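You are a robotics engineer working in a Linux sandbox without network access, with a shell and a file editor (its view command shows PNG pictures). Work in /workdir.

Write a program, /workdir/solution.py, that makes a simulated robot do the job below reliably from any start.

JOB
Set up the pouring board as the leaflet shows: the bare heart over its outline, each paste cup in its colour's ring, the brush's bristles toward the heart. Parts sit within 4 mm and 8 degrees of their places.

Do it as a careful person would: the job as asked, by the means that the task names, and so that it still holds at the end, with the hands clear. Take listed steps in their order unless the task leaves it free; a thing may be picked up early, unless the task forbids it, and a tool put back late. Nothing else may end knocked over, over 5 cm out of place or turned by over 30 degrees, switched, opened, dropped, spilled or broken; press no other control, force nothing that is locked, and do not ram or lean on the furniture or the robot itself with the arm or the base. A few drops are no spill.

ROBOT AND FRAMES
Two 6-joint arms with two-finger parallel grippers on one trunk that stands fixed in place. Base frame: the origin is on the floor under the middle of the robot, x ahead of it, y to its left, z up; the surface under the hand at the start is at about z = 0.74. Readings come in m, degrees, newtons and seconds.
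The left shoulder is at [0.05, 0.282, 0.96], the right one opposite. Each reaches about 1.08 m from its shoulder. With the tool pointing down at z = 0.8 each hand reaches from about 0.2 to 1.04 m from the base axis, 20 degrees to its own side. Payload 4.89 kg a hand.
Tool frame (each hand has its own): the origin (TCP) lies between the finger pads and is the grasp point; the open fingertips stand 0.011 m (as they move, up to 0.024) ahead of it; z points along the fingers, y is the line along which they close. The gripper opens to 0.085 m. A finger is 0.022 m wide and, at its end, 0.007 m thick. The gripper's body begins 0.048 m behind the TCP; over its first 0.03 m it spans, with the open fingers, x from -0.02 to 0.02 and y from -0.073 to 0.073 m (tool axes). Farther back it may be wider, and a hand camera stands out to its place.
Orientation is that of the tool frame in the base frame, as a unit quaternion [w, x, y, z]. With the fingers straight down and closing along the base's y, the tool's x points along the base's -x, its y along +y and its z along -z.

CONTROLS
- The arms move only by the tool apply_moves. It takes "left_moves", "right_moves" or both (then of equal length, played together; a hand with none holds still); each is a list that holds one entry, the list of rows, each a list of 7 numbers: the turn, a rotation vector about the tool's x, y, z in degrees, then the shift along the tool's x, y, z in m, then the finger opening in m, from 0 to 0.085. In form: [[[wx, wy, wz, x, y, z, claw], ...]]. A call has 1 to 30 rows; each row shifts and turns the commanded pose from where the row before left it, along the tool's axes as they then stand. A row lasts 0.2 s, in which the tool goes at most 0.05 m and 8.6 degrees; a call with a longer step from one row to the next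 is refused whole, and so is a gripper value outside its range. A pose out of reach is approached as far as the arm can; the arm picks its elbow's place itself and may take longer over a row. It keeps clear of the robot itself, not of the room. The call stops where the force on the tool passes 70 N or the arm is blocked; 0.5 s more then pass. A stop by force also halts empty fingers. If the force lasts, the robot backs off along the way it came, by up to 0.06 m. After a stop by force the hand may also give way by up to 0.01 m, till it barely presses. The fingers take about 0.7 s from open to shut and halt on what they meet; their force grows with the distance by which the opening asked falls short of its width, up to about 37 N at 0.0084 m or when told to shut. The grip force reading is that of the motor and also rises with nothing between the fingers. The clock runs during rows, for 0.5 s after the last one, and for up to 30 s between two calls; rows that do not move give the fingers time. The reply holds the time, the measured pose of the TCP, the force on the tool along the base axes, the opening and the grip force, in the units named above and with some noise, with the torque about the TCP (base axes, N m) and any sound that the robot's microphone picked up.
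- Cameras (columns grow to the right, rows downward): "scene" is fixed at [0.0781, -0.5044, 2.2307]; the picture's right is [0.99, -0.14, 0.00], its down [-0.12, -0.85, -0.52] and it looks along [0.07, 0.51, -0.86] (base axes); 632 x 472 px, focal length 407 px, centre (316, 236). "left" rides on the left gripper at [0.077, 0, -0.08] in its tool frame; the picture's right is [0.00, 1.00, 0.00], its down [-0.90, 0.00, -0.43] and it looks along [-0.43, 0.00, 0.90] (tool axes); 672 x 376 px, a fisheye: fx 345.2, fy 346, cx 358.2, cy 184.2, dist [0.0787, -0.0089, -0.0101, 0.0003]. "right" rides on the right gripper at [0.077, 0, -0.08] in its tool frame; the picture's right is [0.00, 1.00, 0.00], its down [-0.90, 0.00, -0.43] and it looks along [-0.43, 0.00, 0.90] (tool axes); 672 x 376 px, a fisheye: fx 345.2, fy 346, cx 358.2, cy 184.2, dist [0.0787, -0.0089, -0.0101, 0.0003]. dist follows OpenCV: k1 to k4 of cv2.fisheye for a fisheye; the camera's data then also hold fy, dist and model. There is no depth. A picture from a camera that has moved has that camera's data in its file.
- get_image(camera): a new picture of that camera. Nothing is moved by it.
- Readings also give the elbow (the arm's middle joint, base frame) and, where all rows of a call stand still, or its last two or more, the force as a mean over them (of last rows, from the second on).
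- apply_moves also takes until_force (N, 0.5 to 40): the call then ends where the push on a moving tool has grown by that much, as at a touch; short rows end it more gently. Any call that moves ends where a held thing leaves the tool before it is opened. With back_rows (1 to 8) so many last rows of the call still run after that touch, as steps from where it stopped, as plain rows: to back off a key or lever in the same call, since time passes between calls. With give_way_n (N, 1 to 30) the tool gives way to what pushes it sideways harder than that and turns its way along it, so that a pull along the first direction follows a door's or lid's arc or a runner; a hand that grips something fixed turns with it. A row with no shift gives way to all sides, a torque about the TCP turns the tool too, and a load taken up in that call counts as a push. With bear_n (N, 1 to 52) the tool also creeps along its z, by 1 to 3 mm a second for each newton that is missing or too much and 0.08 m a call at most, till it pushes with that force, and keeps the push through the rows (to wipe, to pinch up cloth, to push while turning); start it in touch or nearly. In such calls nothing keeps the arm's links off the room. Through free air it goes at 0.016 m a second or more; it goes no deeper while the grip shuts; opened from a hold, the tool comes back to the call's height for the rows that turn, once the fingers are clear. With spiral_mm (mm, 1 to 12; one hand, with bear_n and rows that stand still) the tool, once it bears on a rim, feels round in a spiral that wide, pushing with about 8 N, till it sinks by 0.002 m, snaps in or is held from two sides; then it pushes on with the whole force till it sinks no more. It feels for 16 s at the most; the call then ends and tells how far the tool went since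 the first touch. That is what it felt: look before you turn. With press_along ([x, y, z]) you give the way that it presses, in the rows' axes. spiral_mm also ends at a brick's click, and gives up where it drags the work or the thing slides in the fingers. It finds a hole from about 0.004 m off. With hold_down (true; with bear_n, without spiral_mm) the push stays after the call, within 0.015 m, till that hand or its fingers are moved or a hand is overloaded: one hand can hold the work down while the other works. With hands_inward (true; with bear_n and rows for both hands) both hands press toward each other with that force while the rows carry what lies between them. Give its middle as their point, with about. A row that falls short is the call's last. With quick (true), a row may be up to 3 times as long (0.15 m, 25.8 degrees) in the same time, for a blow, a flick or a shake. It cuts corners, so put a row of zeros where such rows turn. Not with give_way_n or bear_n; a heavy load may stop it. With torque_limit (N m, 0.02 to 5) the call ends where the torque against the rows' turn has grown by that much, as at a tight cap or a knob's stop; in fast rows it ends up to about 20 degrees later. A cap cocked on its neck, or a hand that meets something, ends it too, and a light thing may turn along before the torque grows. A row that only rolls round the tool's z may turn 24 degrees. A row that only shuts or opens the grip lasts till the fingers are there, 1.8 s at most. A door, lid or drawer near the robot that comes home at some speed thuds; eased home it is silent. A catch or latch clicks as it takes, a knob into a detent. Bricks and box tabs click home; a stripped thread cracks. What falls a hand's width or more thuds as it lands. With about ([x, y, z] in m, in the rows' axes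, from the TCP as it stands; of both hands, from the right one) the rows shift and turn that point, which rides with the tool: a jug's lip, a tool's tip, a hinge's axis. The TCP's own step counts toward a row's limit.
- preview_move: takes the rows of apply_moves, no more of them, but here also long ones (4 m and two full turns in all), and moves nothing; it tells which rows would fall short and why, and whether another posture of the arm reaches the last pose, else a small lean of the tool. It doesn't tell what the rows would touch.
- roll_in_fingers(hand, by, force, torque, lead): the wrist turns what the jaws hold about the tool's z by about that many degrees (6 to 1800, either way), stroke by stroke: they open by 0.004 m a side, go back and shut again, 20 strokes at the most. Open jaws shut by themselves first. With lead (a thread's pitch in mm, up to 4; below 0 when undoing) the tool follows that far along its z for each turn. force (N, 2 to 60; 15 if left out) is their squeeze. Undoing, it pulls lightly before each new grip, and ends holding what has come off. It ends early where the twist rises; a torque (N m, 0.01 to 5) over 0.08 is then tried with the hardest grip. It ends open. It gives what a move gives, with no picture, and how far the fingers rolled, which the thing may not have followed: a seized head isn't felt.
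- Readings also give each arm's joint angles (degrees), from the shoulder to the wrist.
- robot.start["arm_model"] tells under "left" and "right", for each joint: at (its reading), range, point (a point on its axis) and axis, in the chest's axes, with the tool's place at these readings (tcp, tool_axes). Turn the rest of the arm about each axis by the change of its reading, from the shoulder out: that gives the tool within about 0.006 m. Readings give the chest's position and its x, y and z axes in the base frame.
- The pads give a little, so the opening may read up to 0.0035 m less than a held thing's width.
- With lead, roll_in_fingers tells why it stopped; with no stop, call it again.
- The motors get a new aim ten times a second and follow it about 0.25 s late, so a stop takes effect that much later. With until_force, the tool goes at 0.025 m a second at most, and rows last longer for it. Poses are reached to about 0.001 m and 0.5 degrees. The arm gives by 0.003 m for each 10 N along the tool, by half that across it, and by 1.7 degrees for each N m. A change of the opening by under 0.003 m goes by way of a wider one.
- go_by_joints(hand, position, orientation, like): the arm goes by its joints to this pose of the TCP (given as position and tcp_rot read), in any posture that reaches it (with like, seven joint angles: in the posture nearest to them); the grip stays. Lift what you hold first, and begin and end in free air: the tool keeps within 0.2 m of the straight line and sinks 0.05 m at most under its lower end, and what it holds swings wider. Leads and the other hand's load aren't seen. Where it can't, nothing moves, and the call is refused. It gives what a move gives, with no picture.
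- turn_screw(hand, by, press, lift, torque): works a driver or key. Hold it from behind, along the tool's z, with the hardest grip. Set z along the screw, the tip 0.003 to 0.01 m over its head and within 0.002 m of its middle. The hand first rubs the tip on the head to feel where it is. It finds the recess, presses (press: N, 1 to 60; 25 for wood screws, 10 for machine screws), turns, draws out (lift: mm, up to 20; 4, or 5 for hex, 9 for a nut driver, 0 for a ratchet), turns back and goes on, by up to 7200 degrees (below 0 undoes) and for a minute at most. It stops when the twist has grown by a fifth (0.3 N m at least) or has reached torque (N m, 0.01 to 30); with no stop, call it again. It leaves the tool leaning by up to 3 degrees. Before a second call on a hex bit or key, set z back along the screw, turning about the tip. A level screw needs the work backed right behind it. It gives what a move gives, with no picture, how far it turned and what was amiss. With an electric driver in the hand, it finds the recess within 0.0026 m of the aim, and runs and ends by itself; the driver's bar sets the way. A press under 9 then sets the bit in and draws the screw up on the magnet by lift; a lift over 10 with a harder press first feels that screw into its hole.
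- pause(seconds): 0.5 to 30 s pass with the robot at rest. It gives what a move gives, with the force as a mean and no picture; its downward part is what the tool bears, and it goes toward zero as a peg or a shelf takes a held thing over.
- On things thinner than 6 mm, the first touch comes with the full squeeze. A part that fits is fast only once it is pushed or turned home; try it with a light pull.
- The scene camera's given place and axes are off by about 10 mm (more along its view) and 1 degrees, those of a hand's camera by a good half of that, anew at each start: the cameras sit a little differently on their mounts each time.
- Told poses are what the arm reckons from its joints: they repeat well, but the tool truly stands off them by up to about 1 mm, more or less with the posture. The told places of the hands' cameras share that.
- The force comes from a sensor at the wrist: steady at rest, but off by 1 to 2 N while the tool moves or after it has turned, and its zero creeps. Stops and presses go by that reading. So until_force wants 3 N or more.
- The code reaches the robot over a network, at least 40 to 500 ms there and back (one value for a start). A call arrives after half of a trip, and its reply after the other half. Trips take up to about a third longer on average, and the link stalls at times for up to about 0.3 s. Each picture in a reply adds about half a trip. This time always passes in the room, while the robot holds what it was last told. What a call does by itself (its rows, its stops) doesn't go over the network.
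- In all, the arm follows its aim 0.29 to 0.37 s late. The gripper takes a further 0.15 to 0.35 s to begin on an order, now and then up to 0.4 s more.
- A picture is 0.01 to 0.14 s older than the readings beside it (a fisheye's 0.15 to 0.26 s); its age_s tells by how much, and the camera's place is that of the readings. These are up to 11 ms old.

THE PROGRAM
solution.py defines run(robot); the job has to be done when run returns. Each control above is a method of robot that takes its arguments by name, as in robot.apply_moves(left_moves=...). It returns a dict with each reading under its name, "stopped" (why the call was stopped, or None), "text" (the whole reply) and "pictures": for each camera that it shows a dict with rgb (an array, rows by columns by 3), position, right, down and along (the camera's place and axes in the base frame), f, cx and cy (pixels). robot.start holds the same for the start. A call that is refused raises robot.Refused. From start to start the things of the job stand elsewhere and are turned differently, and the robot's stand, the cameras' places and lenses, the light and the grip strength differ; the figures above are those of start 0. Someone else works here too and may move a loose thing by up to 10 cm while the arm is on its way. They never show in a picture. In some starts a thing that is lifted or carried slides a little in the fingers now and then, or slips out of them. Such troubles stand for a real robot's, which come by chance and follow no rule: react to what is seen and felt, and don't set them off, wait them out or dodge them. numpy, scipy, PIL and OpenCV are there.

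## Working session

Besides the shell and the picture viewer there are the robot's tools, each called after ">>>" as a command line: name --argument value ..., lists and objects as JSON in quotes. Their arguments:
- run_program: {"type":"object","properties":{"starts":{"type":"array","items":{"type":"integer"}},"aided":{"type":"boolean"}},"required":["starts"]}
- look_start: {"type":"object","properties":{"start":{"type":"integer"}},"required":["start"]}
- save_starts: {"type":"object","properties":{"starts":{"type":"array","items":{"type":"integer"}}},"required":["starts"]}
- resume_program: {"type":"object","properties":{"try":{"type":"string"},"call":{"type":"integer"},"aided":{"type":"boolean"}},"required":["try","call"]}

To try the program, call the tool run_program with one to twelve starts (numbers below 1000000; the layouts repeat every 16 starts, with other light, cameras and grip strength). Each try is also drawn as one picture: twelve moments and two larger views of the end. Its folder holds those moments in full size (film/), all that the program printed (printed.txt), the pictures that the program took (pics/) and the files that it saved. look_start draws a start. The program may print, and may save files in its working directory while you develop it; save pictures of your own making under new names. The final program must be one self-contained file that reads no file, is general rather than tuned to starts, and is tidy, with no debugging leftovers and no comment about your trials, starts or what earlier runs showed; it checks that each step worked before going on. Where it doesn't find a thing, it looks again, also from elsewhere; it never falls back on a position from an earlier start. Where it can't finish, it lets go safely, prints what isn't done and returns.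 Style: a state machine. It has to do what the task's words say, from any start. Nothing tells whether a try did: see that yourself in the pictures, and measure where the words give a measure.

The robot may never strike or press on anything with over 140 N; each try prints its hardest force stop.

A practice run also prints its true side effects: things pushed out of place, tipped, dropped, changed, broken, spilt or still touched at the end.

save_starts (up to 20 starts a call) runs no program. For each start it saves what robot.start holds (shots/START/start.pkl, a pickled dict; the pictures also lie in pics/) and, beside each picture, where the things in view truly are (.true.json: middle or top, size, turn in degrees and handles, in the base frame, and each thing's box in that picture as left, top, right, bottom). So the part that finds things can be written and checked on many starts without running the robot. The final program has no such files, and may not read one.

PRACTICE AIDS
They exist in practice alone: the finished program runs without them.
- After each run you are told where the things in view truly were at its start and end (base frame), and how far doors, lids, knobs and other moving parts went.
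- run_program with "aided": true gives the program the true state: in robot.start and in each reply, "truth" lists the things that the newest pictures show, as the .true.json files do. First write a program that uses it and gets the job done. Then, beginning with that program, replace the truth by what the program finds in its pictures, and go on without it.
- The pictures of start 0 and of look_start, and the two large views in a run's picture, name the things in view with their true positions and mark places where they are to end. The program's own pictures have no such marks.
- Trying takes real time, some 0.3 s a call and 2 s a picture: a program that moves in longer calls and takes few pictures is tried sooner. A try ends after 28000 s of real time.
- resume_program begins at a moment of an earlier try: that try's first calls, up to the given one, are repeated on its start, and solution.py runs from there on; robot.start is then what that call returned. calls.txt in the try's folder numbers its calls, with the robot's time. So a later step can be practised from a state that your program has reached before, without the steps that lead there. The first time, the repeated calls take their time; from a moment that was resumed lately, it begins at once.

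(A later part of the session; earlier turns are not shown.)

```bash
cd /workdir && cat src/45_scene.py src/55_hand.py src/60_plan.py
```

```text
# ---------------------------------------------------------------------------------------------
# What is known of the table
# ---------------------------------------------------------------------------------------------

class Clutter:
    """Whatever else lies about: cells that every view shows coloured or dark, taken as low posts."""
    CORNER, CELL, SHAPE, TOP = np.array([0.1, -0.8]), 0.008, (150, 220), TABLE_Z + 0.026
    centre, extent = np.zeros(3), np.inf

    def __init__(self, views, solids):
        cells = np.moveaxis(np.indices(self.SHAPE), 0, -1) * self.CELL + self.CORNER
        places = np.dstack([cells, np.full(self.SHAPE, TABLE_Z + 0.008)])
        seen, plain = np.zeros((2, *self.SHAPE), bool)
        for view in views:
            pixels = view.project(places)
            light, *tints = np.moveaxis(view.sample(view.channels, pixels), -1, 0)
            seen |= view.shows(pixels)
            plain |= view.shows(pixels) & (np.hypot(*tints) < 0.15) & (light > 0.35)
        known = clearance(point_balls(places.reshape(-1, 3)), solids) < 0.03
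        taken = (seen & ~plain & ~known.reshape(self.SHAPE)).astype(np.uint8)
        taken = cv2.morphologyEx(taken, cv2.MORPH_OPEN, np.ones((2, 2), np.uint8))
        self.room = (cv2.distanceTransform(1 - taken, cv2.DIST_L2, 5) - 1.5) * self.CELL
        self.bare = cells[plain & (self.room > 0.05)]

    def distance(self, points):
        cells = np.clip((points[:, :2] - self.CORNER) / self.CELL + 0.5, 0, np.array(self.SHAPE) - 1)
        return np.hypot(np.maximum(self.room[tuple(cells.astype(int).T)], 0),
                        np.maximum(points[:, 2] - self.TOP, 0))


class Scene:
    """The things of the job; parts are listed in the leaflet's order."""

    def __init__(self):
        self.board, self.leaflet = Board("board"), Leaflet("leaflet")
        self.holder, self.rest = Holder("brush holder"), Rest("heart's rest")
        self.risers = [Riser(f"riser cup {number}") for number in (1, 2, 3, 4)]
        self.heart = Heart("heart", [self.rest, *self.risers])
        self.cups = [PasteCup(colour) for colour in ("silver", "gold", "red")]
        self.dropper, self.tools = Dropper("dropper"), [Brush("brush"), Stick("stir stick")]
        self.parts = [*self.risers, self.heart, *self.cups, self.dropper, *self.tools]
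        self.clutter = None

    @property
    def mapped(self):
        return self.clutter is not None

    def solids(self, *but):
        """The solids of the things whose places are known, but for those named."""
        things = [self.board, self.leaflet, self.holder, self.rest, *self.parts]
        return [solid for thing in things if thing.pose is not None and thing not in but
                for solid in thing.solids()]

    def obstacles(self, *but):
        return [slab(TABLE_Z), *filter(None, [self.clutter]), *self.solids(*but)]

    def missing(self):
        """The things to look for, the plainest to see first."""
        things = [self.heart, self.holder, *self.cups[::-1], self.dropper, *self.risers, *self.tools]
        return [thing for thing in things if thing.pose is None]

    def forget(self, part):
        """Take a part as lost; if it was in the holder, that may have been moved with all on it."""
        on_holder = [tool for tool in self.tools if tool.pose is not None and self.holder.pose is not None
                     and apart(tool.pose, self.holder.pose @ tool.IN_HOLDER) < 0.005]
        for thing in [self.holder, *on_holder] if part in on_holder else [part]:
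            thing.pose = None
        part.seat = None

    def berths(self, thing):
        """The places made for a part, where it is looked for first."""
        berths = [self.board.pose @ seat for seat in thing.seats] if thing in self.parts and self.mapped else []
        if thing in self.tools and self.holder.pose is not None:
            berths.append(self.holder.pose @ thing.IN_HOLDER)
        return berths

    def locate(self, thing, views, least_seen=0.3):
        """Give the thing the pose that the views agree on best; of several views, two must see it."""
        solids, best = self.solids(thing), 0
        sights = [track([view], thing, berth, solids=solids) for berth, view in product(self.berths(thing), views)]
        for on_board in (False, True) if self.mapped else () if thing in self.tools else (False,):
            for resting in thing.restings(on_board):
                sights += [sight for sight in discover(views, thing, resting, solids)
                           if self.board.carries(sight.pose) == on_board and thing.has_room(sight.pose, solids)]
        for guess in [sight.pose for sight in sights if sight.sure]:
            agreed = [view for view in views if view.sees(transform(guess, thing.mark[0]))
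                      and track([view], thing, guess, 0.006, 2 * DEG, solids).sure]
            if len(agreed) >= min(2, len(views)):
                joint = fit(agreed, thing, guess, shift(*guess[:3, 3]), thing.slack(guess)[1], solids)
                score = (joint.support - 0.45) * len(agreed)
                if joint.sure and joint.seen > least_seen and score > best:
                    best, thing.pose = score, joint.pose

    def complete(self, views):
        """Look for the missing things in the views; return whether all are known now."""
        missing = self.missing()
        for thing in missing if len(views) > 1 else []:
            self.locate(thing, views)
            if thing is self.heart and thing.pose is not None and abs(thing.pose - thing.resting)[2, 3] < 0.002:
                if self.rest.pose is None or apart(self.rest.pose, thing.pose) > 0.03:
                    self.rest.pose = thing.pose @ Rest.UNDER_HEART
        if self.holder in missing and all(tool.pose is None for tool in self.tools if tool in missing):
            self.holder.pose = None
        if not self.mapped and not self.missing():
            self.clutter = Clutter(views, self.solids())
        return not self.missing()

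    def board_in(self, views, hiding=()):
        """The board's pose as the first view has it, so that the arm's and the camera's errors drop out.

        The other views are shifted so as to agree with it.
        """
        board, solids = self.board, [*self.solids(self.board), *hiding]
        sights = [fit([view], board, board.pose, board.pose, (0.002, 0.002, 0, 0, 0, 0.003), solids) for view in views]
        poses = [sight.pose if sight.support > 0.55 and sight.seen > 0.08 else board.pose for sight in sights]
        for view, pose in zip(views, poses):
            view.told = poses[0] @ inverse(pose) @ view.told
        return poses[0]

    def judge(self, part, views, seat):
        """Look for a part where it was left, and note whether it sits in that seat; return whether it was seen."""
        board = self.board_in(views)
        sight = track(views, part, part.pose, 0.008, 4 * DEG, self.solids(part))
        if not sight.sure and not part.stays(sight, part.pose):
            return False
        part.pose = sight.pose
        part.seat = seat if seat is not None and part.sits(part.pose, board @ seat) else None
        return True

    def next_choices(self):
        """The (part, seat) pairs open in the first step of the leaflet that is not done, nearest first."""
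        waiting = [part for part in self.parts if part.seat is None]
        parts = [part for part in waiting if part.seats is waiting[0].seats]
        pairs = [(part, seat) for part in parts for seat in part.seats
                 if not any(seat is other.seat for other in self.parts)]
        return sorted(pairs, key=lambda pair: apart(pair[0].pose, self.board.pose @ pair[1]))

    def stops(self, part):
        """Poses at which the part can be put down on its way."""
        if part is self.heart:
            poses = [self.rest.pose @ inverse(Rest.UNDER_HEART) @ turn(z=yaw * DEG) for yaw in (0, 25, -25, 50, -50)]
            return [pose for pose in poses if part.has_room(pose, self.solids(part))]
        if part in self.tools:
            return [self.holder.pose @ part.IN_HOLDER]
        places = np.pad(self.clutter.bare, ((0, 0), (0, 1))) + TABLE_Z * UP
        places = places[clearance(point_balls(places), self.solids(part), 0.1) > 0.08]
        poses = []
        while len(places) and len(poses) < 8:
            poses.append(shift(*places[np.linalg.norm(places[:, :2] - (0.6, -0.05), axis=1).argmin()]))
            places = places[np.linalg.norm(places - poses[-1][:3, 3], axis=1) > 0.07]
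        return poses


# ---------------------------------------------------------------------------------------------
# A hand
# ---------------------------------------------------------------------------------------------

CAMERA, CAMERA_TILT = np.array([0.077, 0, -0.08]), 25.5 * DEG


class Hand:
    """An arm with its gripper and camera.  mount is how the camera sits off its told place."""

    def __init__(self, robot, side):
        self.robot, self.side = robot, side
        sign = 1 if side == "left" else -1
        self.shoulder = SHOULDER * [1, sign, 1]
        self.home = pointing((0.42, 0.52 * sign, 1.08))
        self.mount, self.opening = np.zeros(6), OPEN
        self.read(robot.start)

    def read(self, reply):
        scalar, *vector = reply[f"{self.side}_tcp_rot"]
        self.pose = shift(*reply[f"{self.side}_position"])
        self.pose[:3, :3] = Rotation.from_quat([*vector, scalar]).as_matrix()
        self.joints = np.delete(reply[f"{self.side}_joint angles"], 2) * DEG
        self.gap = reply[f"{self.side}_finger_gap"]

    def look(self):
        return View(self.robot.get_image(camera=self.side)["pictures"][self.side], self)

    def body(self):
        return Balls(bulk(self, self.pose[None], gripper_balls(self.gap))[2][0])

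    def holds(self, width):
        """Whether the shut fingers have halted on something of about that width."""
        return max(self.opening + 0.001, width - 0.006) < self.gap < width + 0.005

    def play(self, poses, **options):
        """Go through the poses, row by row; return why the call stopped early, or None."""
        for first in range(0, len(poses), 30):
            chunk, rows = poses[first:first + 30], []
            for start, end in zip([self.pose, *chunk], chunk):
                change = inverse(start) @ end
                rows.append([float(value) for value in (*rotvec(change) / DEG, *change[:3, 3], self.opening)])
            reply = self.robot.apply_moves(**{f"{self.side}_moves": [rows]}, **options)
            self.read(reply)
            if reply["stopped"]:
                return reply["stopped"]
        return None

    def follow(self, poses):
        """Go through the poses and make sure of having arrived."""
        stopped = self.play([*poses, poses[-1]])
        if stopped or not close(self.pose, poses[-1], 0.006, 3 * DEG):
            raise Trouble(f"the {self.side} arm fell short ({stopped or 'out of reach'})")

    def go(self, end, pace=1.0, long_way=False):
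        """Move along a straight line, starting and ending softly."""
        for stop in between(self.pose, end, 0.8 * pace, 140 * DEG * pace, long_way):
            self.follow(between(self.pose, stop, 0.03 * pace, 5.3 * DEG * pace, eased=True))

    def feel(self, end, step=0.004):
        """Move slowly along a straight line till the tool meets something; return whether it did."""
        return bool(self.play(between(self.pose, end, step), until_force=3))

    def seek_hole(self, width):
        """Feel round for the hole under what the hand holds, and push it in."""
        self.play([self.pose] * 2, bear_n=6, spiral_mm=1000 * width, press_along=(-UP @ self.pose[:3, :3]).tolist())

    def grip(self, opening):
        if abs(opening - self.opening) > 0.002:
            self.opening = float(np.clip(opening, 0, OPEN))
            self.play([self.pose] * 2)


# ---------------------------------------------------------------------------------------------
# Planning
# ---------------------------------------------------------------------------------------------

NEAR_GAP, TRAVEL_GAP = 0.002, 0.02


def bulk(hand, poses, tool_balls):
    """Joint angles, reach and the balls of arm, gripper and load at each pose."""
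    joints, reached, arm = solve_arm(hand.side, poses)
    return joints, reached, np.concatenate([arm, placed_balls(poses, tool_balls)], 1)


def laden_balls(part, grip):
    """The balls of the gripper and of the part in it, in the tool frame."""
    return np.vstack([gripper_balls(grip.width), placed_balls(inverse(grip.pose)[None], part.balls())[0]])


def strain(joints):
    """How awkward joint angles are: near a limit, stretched out or near the wrist's lock."""
    room = np.minimum(joints - JOINT_RANGE[:, 0], JOINT_RANGE[:, 1] - joints).min(-1)
    return np.maximum(0, 1 - room / (20 * DEG)) ** 2


def spread(steps, step=0.02):
    """The (pose, opening) steps with more of them in between."""
    dense = [steps[0]]
    for (start, was), (end, gap) in zip(steps, steps[1:]):
        poses = between(start, end, step)
        dense += zip(poses, np.linspace(was, gap, len(poses) + 1)[1:])
    return dense


def rate_stances(hand, part, pose, grip, taking, solids):
    """The stances at which this hand can take or leave the part, cheapest first."""
    stances, rated = part.stances(pose, grip, taking), []
    if not stances:
        return []
    lifted = np.array([raised(stance.grasp, part.lift) for stance in stances])
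    for stance, angles, ok, laden in zip(stances, *bulk(hand, lifted, laden_balls(part, grip))):
        if not ok:
            continue
        poses, gaps = zip(*spread(stance.approach), *stance.tilting)
        path, reached, arm = solve_arm(hand.side, np.array(poses))
        if not reached.all():
            continue
        tool = np.array([placed_balls(pose[None], gripper_balls(gap))[0] for pose, gap in zip(poses, gaps)])
        gap = min(clearance(np.concatenate([arm, tool], 1), solids).min(), clearance(laden[None], solids)[0])
        if gap > NEAR_GAP:
            stance.cost += strain(path).max() + 3 * max(0, 1 - gap / 0.014) ** 2
            stance.joints = angles
            rated.append(stance)
    return sorted(rated, key=lambda stance: stance.cost)


def route(hand, start, end, tool_balls, solids, floor=TABLE_Z):
    """Legs (pose, long way round) from start to end, as low as the solids and the floor allow; or None."""
    def gap_along(poses, more=()):
        joints, reached, balls = bulk(hand, poses, tool_balls)
        smooth = reached.all() and abs(np.diff(joints, axis=0)).max(initial=0) < 20 * DEG
        return clearance(balls, [*solids, *more]).min() if smooth else -np.inf

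    def room_at(*poses):
        return min(clearance(bulk(hand, np.array(poses), tool_balls)[2], solids).min(), TRAVEL_GAP)

    def climbs(pose, height):
        """Poses at that height that can be reached from pose, straight up or drawn in."""
        inward = np.append(unit(hand.shoulder[:2] - pose[:2, 3]), 0)
        tops = [shift(*(pull * inward + (height - pose[2, 3]) * UP)) @ pose for pull in (0, 0.06, 0.15)]
        return [top for top in tops if gap_along(between(pose, top, 0.015)) > room_at(pose) - 0.004]

    if apart(start, end) < 0.03:
        if gap_along(np.r_[[start], between(start, end, 0.01, 3 * DEG)]) > room_at(start, end) - 0.002:
            return [(end, False)]
    for rise in (0, 0.015, 0.03, 0.05, 0.08, 0.12, 0.17, 0.24):
        height = max(start[2, 3], end[2, 3]) + rise
        for first, last, long_way in product(climbs(start, height), climbs(end, height), (False, True)):
            if gap_along(np.r_[[first], between(first, last, 0.02, 4 * DEG, long_way)], [slab(floor)]) > TRAVEL_GAP:
                return [(first, False), (last, long_way), (end, False)]
    return None


@dataclass
class Move:
    """How a hand brings a part to a target; seat is None where that is only a stop on the way."""
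    hand: Hand
    part: Part
    grip: Grip
    take: Stance
    leave: Stance
    target: np.ndarray
    seat: np.ndarray = None

    def cost(self):
        return (self.grip.cost + self.take.cost + self.leave.cost
                + 0.08 * abs(self.take.joints - self.leave.joints).sum()
                + 0.03 * abs(self.take.joints - self.hand.joints).sum())


def best_move(hands, part, source, target, solids):
    """The easiest move of a part from source to target, or None."""
    moves = []
    for hand, grip in product(hands, part.grips()):
        takes = rate_stances(hand, part, source, grip, True, solids)
        leaves = rate_stances(hand, part, target, grip, False, solids) if takes else []
        moves += [Move(hand, part, grip, take, leave, target) for take, leave in product(takes[:12], leaves[:12])]
    for move in sorted(moves, key=Move.cost)[:25]:
        ends = (raised(stance.grasp, part.lift) for stance in (move.take, move.leave))
        if route(move.hand, *ends, laden_balls(part, move.grip), solids):
            return move
    return None


def vantages(hand, points, distance, swing, solids, unknown):
    """Tool poses from which the camera sees most of the points, about swing off the arm's own bearing."""
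    target = points.mean(0)
    bearing = np.arctan2(*(target - hand.shoulder)[1::-1]) + swing
    poses, costs = [], []
    for aside, pitch, back in product(np.array([0, 25, -25, 50, -50]) * DEG, np.array([15, 30, 45, 55]) * DEG,
                                      (0, 0.06, 0.12)):
        pose = pointing(target, bearing + aside, pitch - CAMERA_TILT)
        gaze = pose[:3, :3] @ (-np.sin(CAMERA_TILT), 0, np.cos(CAMERA_TILT))
        eye = target - distance * gaze - back * np.append(unit((target - hand.shoulder)[:2]), 0)
        pose[:3, 3] = eye - pose[:3, :3] @ CAMERA
        poses.append(pose)
        costs.append(abs(aside) + pitch + 6 * back + 4 * (1 - in_sight(eye, points, solids).mean()))
    joints, reached, balls = bulk(hand, np.array(poses), gripper_balls(OPEN))
    usable = reached & (clearance(balls, [*solids, *unknown]) > TRAVEL_GAP)
    return [poses[k] for k in np.argsort(costs + strain(joints)) if usable[k]]
```

```bash
cd /workdir && cat src/70_job.py; cat dev/spy.py dev/rl.py dev/score.py dev/ed.py dev/build.py
```

```text
# ---------------------------------------------------------------------------------------------
# The job
# ---------------------------------------------------------------------------------------------

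SURVEY_SPOTS = {"right": [(0.42, -0.22), (0.78, -0.22)],
                "left": [(0.42, 0.15), (0.76, 0.15), (0.76, 0.48), (0.42, 0.48)]}
SEARCH_SPOTS = list(product((0.7, 0.48, 0.92), (-0.15, 0.15, 0.42)))
TALLEST = TABLE_Z + 0.115
SQUEEZE = 0.009
MOST_TRIES, MOST_AIMS, MOST_TROUBLES = 7, 6, 25


class State(Enum):
    SURVEY = auto()
    CALIBRATE = auto()
    SEARCH = auto()
    PLAN = auto()
    APPROACH = auto()
    GRASP = auto()
    CARRY = auto()
    AIM = auto()
    SET_DOWN = auto()
    CHECK = auto()
    INSPECT = auto()
    RECOVER = auto()
    FINISH = auto()
    END = auto()


class Job:
    """The state machine.  Each state is the method of its name, which returns the next state."""

    def __init__(self, robot):
        self.robot = robot
        self.hands = [Hand(robot, "right"), Hand(robot, "left")]
        self.scene = Scene()
        self.views = []
        self.move, self.holding, self.last_seen = None, False, None
        self.tries, self.aims, self.troubles = Counter(), 0, 0

    def run(self):
        state = State.SURVEY
        while state is not State.END:
            try:
                state = getattr(self, state.name.lower())()
            except (Trouble, self.robot.Refused) as trouble:
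                print(f"{state.name}: {trouble}")
                self.troubles += 1
                if state is State.FINISH:
                    state = State.END
                else:
                    hopeless = self.troubles > MOST_TROUBLES or not self.scene.mapped
                    state = State.FINISH if hopeless else State.RECOVER
        undone = [part.name for part in self.scene.parts if part.seat is None]
        print("Not done: " + ", ".join(undone) if undone else "The pouring board is set up.")

    # States ----------------------------------------------------------------------------------

    def survey(self):
        """Look over the table from above and find the board and the leaflet."""
        scene = self.scene
        for lean in (-8 * DEG, 10 * DEG):
            for hand in self.hands:
                for x, y in SURVEY_SPOTS[hand.side]:
                    hand.go(pointing((x, y, 1.08), 0, lean))
                    self.views.append(hand.look())
                hand.go(hand.home)
            for thing, view in product((scene.board, scene.leaflet), self.views[::-1]):
                if thing.pose is None:
                    scene.locate(thing, [view], 0.5)
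            if scene.board.pose is not None and scene.leaflet.pose is not None:
                return State.CALIBRATE
        raise Trouble("the board and the leaflet are not both to be seen")

    def calibrate(self):
        """Learn how each camera sits from views all round the board."""
        scene = self.scene
        for distance in (0.29, 0.25, 0.33):
            views = [self.look_at(hand, scene.board.outline(), distance, swing * DEG)
                     for hand in self.hands for swing in (-100, -50, 0, 50, 100)]
            self.views += filter(None, views)
            if calibrate(self.views, scene.board, [hand.mount for hand in self.hands]) > 0.7:
                scene.locate(scene.leaflet, self.views)
                return State.SEARCH
        raise Trouble("the views of the board do not agree")

    def search(self):
        """Find what is missing, from ever more places; the likeliest place comes first."""
        scene = self.scene
        if scene.complete(self.views):
            return State.PLAN
        likely = self.last_seen if scene.mapped else scene.holder.pose if scene.missing()[0] in scene.tools else None
        places = [] if likely is None else [(*likely[:2, 3], swing) for swing in (0, 60, -60)]
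        for x, y, swing in places + [(x, y, swing) for swing in (0, 70) for x, y in SEARCH_SPOTS]:
            around = circle(x, y, 0.08, 8)[0] + (TABLE_Z + 0.05) * UP
            hands = sorted(self.hands, key=lambda hand: abs(hand.shoulder[1] - y))
            view = self.look_at(hands[0], around, 0.28, swing * DEG) or self.look_at(hands[1], around, 0.28)
            self.views += [view] if view else []
            if view and scene.complete(self.views):
                return State.PLAN
        print("Not found: " + ", ".join(thing.name for thing in scene.missing()))
        return State.FINISH

    def plan(self):
        """Choose the next move in the leaflet's order, by way of a stop where there is no direct one."""
        scene = self.scene
        choices = scene.next_choices()
        if not choices:
            return State.INSPECT
        for (part, seat), direct in [(choice, direct) for direct in (True, False) for choice in choices]:
            goal, solids = scene.board.pose @ seat, scene.obstacles(part)
            for target in [goal] if direct else scene.stops(part):
                move = self.tries[part] < MOST_TRIES and best_move(self.hands, part, part.pose, target, solids)
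                if move and (direct or best_move(self.hands, part, target, goal, solids)):
                    move.seat = seat if direct else None
                    self.move = move
                    self.tries[part] += 1
                    return State.APPROACH
        print(f"No way is left to move the {choices[0][0].name}.")
        return State.FINISH

    def approach(self):
        """Come to the part in stages, looking at each whether it is still where it was."""
        hand, part, take = self.move.hand, self.move.part, self.move.take
        self.park(self.other(hand))
        hand.grip(take.approach[0][1])
        self.travel(hand, take.hover)
        solids, change = self.scene.solids(part), np.eye(4)
        for stage, (pose, _) in enumerate(take.approach):
            if stage and hand.feel(change @ pose):
                raise Trouble(f"the fingers met something on the way to the {part.name}")
            sight = track(hand.look(), part, part.pose, solids=solids)
            if stage == 0 and sight.sure:
                change, part.pose = sight.pose @ inverse(part.pose), sight.pose
                hand.go(change @ pose, 0.4)
            elif not part.stays(sight, part.pose) and (stage == 0 or sight.seen > 0.3):
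                raise Trouble(f"the {part.name} is not where it was")
        take.tilting = [(change @ pose, gap) for pose, gap in take.tilting]
        return State.GRASP

    def grasp(self):
        hand, part, grip, take = self.move.hand, self.move.part, self.move.grip, self.move.take
        hand.grip(max(grip.width - SQUEEZE, 0))
        if not hand.holds(take.tilting[0][1] if take.tilting else grip.width):
            raise Trouble(f"the fingers did not shut on the {part.name}")
        self.holding, self.aims, part.seat = True, 0, None
        if take.tilting:
            hand.follow([pose for pose, _ in spread(take.tilting, 0.006)[1:]])
        hand.go(raised(hand.pose, part.lift), 0.4)
        return State.CARRY

    def carry(self):
        hand, part = self.move.hand, self.move.part
        self.check_hold()
        self.travel(hand, raised(self.move.leave.grasp, part.lift), 0.8)
        self.check_hold()
        part.pose = hand.pose @ inverse(self.move.grip.pose)
        return State.AIM

    def aim(self):
        """See how the part lies in the fingers and where its seat is, and aim anew from that."""
        move, scene = self.move, self.scene
        hand, part, other = move.hand, move.part, self.other(move.hand)
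        self.aims += 1
        if part is scene.heart:
            view = self.look_at(other, part.outline(), 0.3, alone=False)
            self.park(other)
        else:
            view = hand.look()
        if view:
            sight = track_held(view, part, part.pose, hand.pose, [hand.body()] if part is scene.heart else [])
            if sight.sure:
                part.pose = sight.pose
                move.grip.pose = inverse(part.pose) @ hand.pose
            if move.seat is not None:
                move.target = scene.board_in(view, [hand.body()] if part is scene.heart else []) @ move.seat
        if self.aims > MOST_AIMS or not self.choose_leave(move.target):
            raise Trouble(f"the {part.name} cannot be set down as it is held")
        settled = close(hand.pose, raised(move.leave.grasp, part.lift), 0.012, 5 * DEG)
        return State.SET_DOWN if settled else State.CARRY

    def set_down(self):
        """Lower the part till it is felt to sit, and only then let go."""
        hand, part, leave = self.move.hand, self.move.part, self.move.leave
        over, under = raised(leave.grasp, part.lift), raised(leave.grasp, 0 if leave.tilting else -0.004)

        def perched():
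            return hand.pose[2, 3] - leave.grasp[2, 3] > max(0.005, part.socket - 0.007)

        hand.go(over, 0.4)
        hand.go(raised(leave.grasp, part.socket + 0.008), 0.3)
        hand.feel(under, 0.002)
        self.check_hold()
        if perched() and part.socket > 0.005:
            hand.seek_hole()
            hand.feel(raised(hand.pose, under[2, 3] - hand.pose[2, 3]), 0.002)
            self.check_hold()
        if perched():
            hand.go(raised(hand.pose, over[2, 3] - hand.pose[2, 3]), 0.3)
            return State.CARRY
        if leave.tilting:
            hand.follow([pose for pose, _ in spread(leave.tilting[::-1], 0.004)[1:]])
        hand.grip(leave.approach[-1][1])
        self.holding, part.pose = False, self.move.target
        for pose, _ in leave.approach[-2::-1]:
            hand.go(pose, 0.4)
        return State.CHECK

    def check(self):
        """See where the part has come to rest, with a second look where the first leaves doubt."""
        move, scene = self.move, self.scene
        part, found = move.part, False
        looks = [] if part is scene.heart else [move.hand.look]
        looks += [lambda swing=swing: self.look_at(move.hand, part.outline(), 0.24, swing) for swing in (0, 1)]
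        for view in filter(None, (look() for look in looks)):
            found |= scene.judge(part, view, move.seat)
            if found and (move.seat is None or part.seat is not None):
                break
        if not found:
            raise Trouble(f"the {part.name} is not where it was left")
        self.move = None
        return State.PLAN

    def inspect(self):
        """Look over the finished board once more; what has left its place is moved again."""
        scene = self.scene
        views = [self.look_at(hand, scene.board.outline(), 0.32) for hand in self.hands]
        for part in scene.parts[len(scene.risers):]:
            seat, found = part.seat, False
            for view in sorted(filter(None, views), key=lambda view: view.slant(part.pose[:3, 3])):
                if not found or part.seat is None:
                    found |= scene.judge(part, view, seat)
            if not found:
                print(f"INSPECT: the {part.name} is not to be seen in its place")
                self.tries[part] += 1
                self.lose(part)
                return State.SEARCH if self.tries[part] <= MOST_TRIES else State.FINISH
        return State.PLAN if scene.next_choices() else State.FINISH

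    def recover(self):
        """After trouble, put a part that is still held down elsewhere, or else back off and look for it."""
        move = self.move
        if move is None:
            return State.SEARCH
        if self.holding and move.hand.holds(move.grip.width):
            move.seat, self.aims = None, 0
            return State.CARRY if any(map(self.choose_leave, self.scene.stops(move.part))) else State.FINISH
        if self.holding:
            move.part.pose = move.hand.pose @ inverse(move.grip.pose)
        self.move = None
        self.lose(move.part)
        self.let_go(move)
        return State.SEARCH

    def finish(self):
        """Put down whatever is still held and bring both hands clear."""
        if self.holding:
            self.move.hand.feel(raised(self.move.hand.pose, -0.25), 0.01)
            self.let_go(self.move)
        for hand in self.hands:
            self.park(hand)
        return State.END

    # Steps that the states share --------------------------------------------------------------

    def other(self, hand):
        return self.hands[hand is self.hands[0]]

    def obstacles(self, hand):
        load = [self.move.part] if self.holding and hand is self.move.hand else []
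        return [*self.scene.obstacles(*load), self.other(hand).body()]

    def way_to(self, hand, end):
        laden = self.holding and hand is self.move.hand
        balls = laden_balls(self.move.part, self.move.grip) if laden else gripper_balls(hand.opening)
        return route(hand, hand.pose, end, balls, self.obstacles(hand), TALLEST if self.scene.missing() else TABLE_Z)

    def travel(self, hand, end, pace=1.0):
        legs = self.way_to(hand, end)
        if legs is None:
            raise Trouble(f"the {hand.side} arm has no clear way")
        for pose, long_way in legs:
            if long_way or not close(hand.pose, pose, 0.002, DEG):
                hand.go(pose, pace, long_way)

    def park(self, hand):
        if not close(hand.pose, hand.home, 0.02, 5 * DEG):
            self.travel(hand, hand.home)

    def look_at(self, hand, points, distance, swing=0.0, alone=True):
        """A view of the points from that hand, or None where it can get to no good place for it."""
        if alone:
            self.park(self.other(hand))
        unknown = [slab(TALLEST)] if self.scene.missing() else []
        for pose in vantages(hand, points, distance, swing, self.obstacles(hand), unknown)[:8]:
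            if self.way_to(hand, pose):
                self.travel(hand, pose)
                hand.grip(OPEN)
                return hand.look()
        return None

    def check_hold(self):
        if not self.move.hand.holds(self.move.grip.width):
            raise Trouble(f"the {self.move.part.name} has slipped out of the fingers")

    def choose_leave(self, target):
        """Choose how to leave the held part at the target; return whether there is a way."""
        move, hand = self.move, self.move.hand
        leaves = rate_stances(hand, move.part, target, move.grip, False, self.obstacles(hand))
        for leave in sorted(leaves, key=lambda leave: leave.cost + 8 * abs(leave.joints - hand.joints).sum())[:4]:
            if self.way_to(hand, raised(leave.grasp, move.part.lift)):
                move.leave, move.target = leave, target
                return True
        return False

    def let_go(self, move):
        """Open the fingers and draw them back along their own axis, as far as the arm can."""
        hand = move.hand
        hand.grip(max(hand.opening, move.leave.approach[-1][1]))
        self.holding = False
        back = between(hand.pose, hand.pose @ shift(z=-0.05), 0.008)
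        hand.play(back[np.cumprod(solve_arm(hand.side, back)[1]) > 0])

    def lose(self, part):
        self.last_seen, self.views = part.pose, []
        self.scene.forget(part)


def run(robot):
    Job(robot).run()
import pickle as _pk,time as _t,traceback as _tb
np.set_printoptions(precision=3,suppress=True,linewidth=200)
class _Spy:
    def __init__(s,r): s.r=r;s.Refused=r.Refused;s.start=r.start;s.calls=0;s.t=0;s.truth=None
    def apply_moves(s,**k):
        x=s.r.apply_moves(**k);s.calls+=1;s.t=x['time_s'];s.last=x
        if x['stopped'] and 'until_force' not in k or 'spiral_mm' in k: _log('   STOP',x['stopped'],x['text'][-250:].replace('\n',' | ') if 'spiral_mm' in k else '')
        if 'sound' in x['text'].lower() or 'thud' in x['text']: _log('   SOUND',[l for l in x['text'].split('\n') if 'sound' in l.lower() or 'thud' in l])
        return x
    def get_image(s,**k):
        x=s.r.get_image(**k);s.calls+=1;s.truth=x.get('truth');s.pic=x['pictures'][k['camera']];return x
_L=None
def _log(*a): print(*a,file=_L,flush=True)
def _mid(p):
    z={Riser:0.02,PasteCup:0.0285,Dropper:0.049,Stick:0.057}.get(type(p),0);return transform(p.pose,(0,0,z))
def _err(p,truth):
    key={'riser':'riser','heart':'plywood','brush':'dabbing','stir':'stir','dropper':'dropper'}.get(p.name.split()[0],p.name)
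    c=[t for t in truth or [] if key in t['name'] and 'size' in t]
    if not c or p.pose is None: return ''
    t=min(c,key=lambda t:np.linalg.norm(t['centre']-_mid(p)))
    return f"err {((_mid(p)-t['centre'])*1000).round(1)} tilt {np.degrees(np.arccos(min(1,p.pose[2,2]))):.1f}/{t['tilt']}"+(f" yaw {wrap(yaw_of(p.pose)-t['yaw']*DEG)/DEG:.1f}" if not isinstance(p,Round) else '')
def run(robot):
    global _L,track,track_held
    _L=open('log.txt','w');spy=_Spy(robot);job=Job(spy);shots=[];state=['']
    look=Hand.look
    def spylook(h):
        v=look(h);p=dict(spy.pic);p['rgb']=cv2.imencode('.png',p['rgb'])[1];m=job.move
        shots.append(dict(tag=state[0]+' '+(m.part.name if m else ''),side=h.side,pose=h.pose,gap=h.gap,pic=p,truth=spy.truth,call=spy.calls,mount=h.mount.copy(),tool=m and m.hand.pose,things={t.name:t.pose for t in [job.scene.board,job.scene.leaflet,job.scene.holder,job.scene.rest]+job.scene.parts}));return v
    Hand.look=spylook
    seen=[]
    def wrapt(f):
        def g(v,th,guess,*a,**k):
            x=f(v,th,guess,*a,**k)
            if state[0] in('approach','aim','check','inspect'):
                d=inverse(guess)@x.pose;seen.append(f"{x.support:.2f}/{x.seen:.2f}/{np.linalg.norm(d[:3,3])*1000:.1f}mm/{np.linalg.norm(rotvec(d))/DEG:.1f}")
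            return x
        return g
    track=wrapt(track);track_held=wrapt(track_held)
    bi=job.scene.board_in
    def board_in(*a):
        P=bi(*a);seen.append('B'+str(((P-job.scene.board.pose)[:2,3]*1000).round(1)));return P
    job.scene.board_in=board_in
    def wraps(n):
        f=getattr(job,n)
        def g():
            state[0]=n;m=job.move;seen.clear();t0=_t.process_time()
            try: r=f()
            except Exception as e: _log(f'!! {n} c{spy.calls} v{len(shots)}',repr(e),*seen,_err(m.part,spy.truth) if m else '');raise
            m=job.move or m;x=''
            if n=='plan' and job.move: x=f"{m.part.name} {m.hand.side} lean {np.degrees(np.arccos(min(1,-m.take.hover[2,2]))):.0f},{np.degrees(np.arccos(min(1,-m.leave.hover[2,2]))):.0f} cost {m.cost():.1f} {'STOP' if m.seat is None else ''} from {m.part.pose[:3,3]}"
            if n in('approach','aim','check'): x=_err(m.part,spy.truth)
            if n=='check': x+=f" seat {m.part.seat is not None} off {apart(shift(*_mid(m.part)),m.target)*1000:.1f}"
            if n=='grasp': x=f'gap {m.hand.gap}'
            if n=='calibrate': x=f"{len(job.views)} views {[h.mount*1000 for h in job.hands]}"
            if n=='search': x=f"{len(job.views)} views"
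            if n!='carry': _log(f"{'' if n in('plan','search','inspect','recover') else '  '}{n} c{spy.calls} v{len(shots)} t{spy.t:.0f} cpu{_t.process_time()-t0:.0f}",x,*seen)
            return r
        setattr(job,n,g)
    for s in State:
        if s is not State.END: wraps(s.name.lower())
    feel=Hand.feel
    def spyfeel(h,end,*a):
        r=feel(h,end,*a)
        if state[0]=='set_down': seen.append(f"feel {r} {((h.pose-job.move.leave.grasp)[:3,3]*1000).round(1)}")
        return r
    Hand.feel=spyfeel
    try: job.run()
    except Exception: _log(_tb.format_exc());raise
    finally: _pk.dump(shots,open('shots.pkl','wb'))
from pv import *
import glob
def rundir(s): return sorted(glob.glob(f'/workdir/runs/*_start{s}'))[-1] if isinstance(s,int) else '/workdir/runs/'+s
def shots(s): return pickle.load(open(rundir(s)+'/shots.pkl','rb'))
def mk(o,mount=None):
    h=FH(o['side']);h.mount[:]=o['mount'] if mount is None else mount;h.pose,h.gap=o['pose'],o['gap']
    p=dict(o['pic']);p['rgb']=cv2.imdecode(p['rgb'],1);v=View(p,h);v.rgb=p['rgb'];v.tag=o['tag'];v.side=h.side;v.truth=o['truth'];v.o=o;v.things=[]
    for t in v.truth or []:
        if 'size' not in t: continue
        th,P=truepose(t)
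        if th: th.pose=P;th.t=t;v.things.append(th)
    return v
def views(s,idx=None):
    O=shots(s);M={o['side']:o['mount'] for o in O}
    return [mk(O[i],M[O[i]['side']]) for i in (range(len(O)) if idx is None else idx)]
def scene_of(o):
    sc=Scene()
    for t in [sc.board,sc.leaflet,sc.holder,sc.rest]+sc.parts: t.pose=o['things'][t.name]
    return sc
def plain(v): return v.rgb[::-1,::-1,::-1]
if __name__=='__main__':
    s=sys.argv[1];s=int(s) if s.isdigit() else s;idx=list(eval(sys.argv[2]));V=views(s,idx)
    sheet([plain(v) for v in V],int(sys.argv[3]),float(sys.argv[4]),labels=[f'{i} {v.tag} {v.side[0]}' for i,v in zip(idx,V)])
# true end state of logged (aided) runs
from rl import *
import os
def score(d):
    O=shots(d);last={};ris=[]
    for o in O:
        for t in o['truth'] or []:
            if 'size' not in t: continue
            if 'riser' in t['name']: ris=[r for r in ris if np.linalg.norm(np.subtract(r['centre'],t['centre']))>0.02]+[t]
            else: last[t['name']]=t
    b=last['pouring board'];B=inverse(truepose(b)[1]);out=[]
    def off(t,g): return np.linalg.norm(transform(B,t['centre'])[:2]-g)*1000
    out.append('ris '+' '.join(f"{min(off(r,g) for r in ris):.1f}" for g in DISCS));bad=max(min(off(r,g) for r in ris) for g in DISCS)>4
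    for k,g in (('plywood',HEART_PLACE),('silver paste',RINGS['silver']),('gold paste',RINGS['gold']),('red paste',RINGS['red']),('dropper',RINGS['blue']),('dabbing',BRUSH_PLACE),('stir',STICK_PLACE)):
        t=[t for n,t in last.items() if k in n][0];e=off(t,g);y=wrap((t['yaw']-b['yaw'])*DEG)/DEG;bad|=e>4
        out.append(f"{k[:4]} {e:.1f}"+(f"/{y:.0f}°" if k in('plywood','dabbing') else '')+(f"/t{t['tilt']}" if t['tilt']>0 and k!='dabbing' else ''))
    print(d,'BAD' if bad else 'ok ',' | '.join(out))
for d in sorted(glob.glob('/workdir/runs/'+sys.argv[1])): score(os.path.basename(d))
def edit(p,*pairs):
    p='/workdir/src/'+p if '/' not in p else p
    t=open(p).read()
    for a,b in pairs:
        if isinstance(a,tuple):
            i=t.index(a[0]);j=t.index(a[1],i) if a[1] else len(t);t=t[:i]+b+t[j:]
        else:
            assert a in t,a
            t=t.replace(a,b)
    open(p,'w').write(t)
import glob,sys,types
def text(extra=(),skip=()):
    t=''.join(open(f).read() for f in sorted(glob.glob('/workdir/src/*.py')) if not any(s in f for s in skip))
    return t+''.join('\n\n'+open(f).read() for f in extra)
def module(extra=(),skip=()):
    m=types.ModuleType('sol');sys.modules['sol']=m;open('/tmp/sol.py','w').write(text(extra,skip));exec(compile(text(extra,skip),'/tmp/sol.py','exec'),m.__dict__);return m
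if __name__=='__main__':
    open('/workdir/solution.py','w').write(text(sys.argv[1:]))
```

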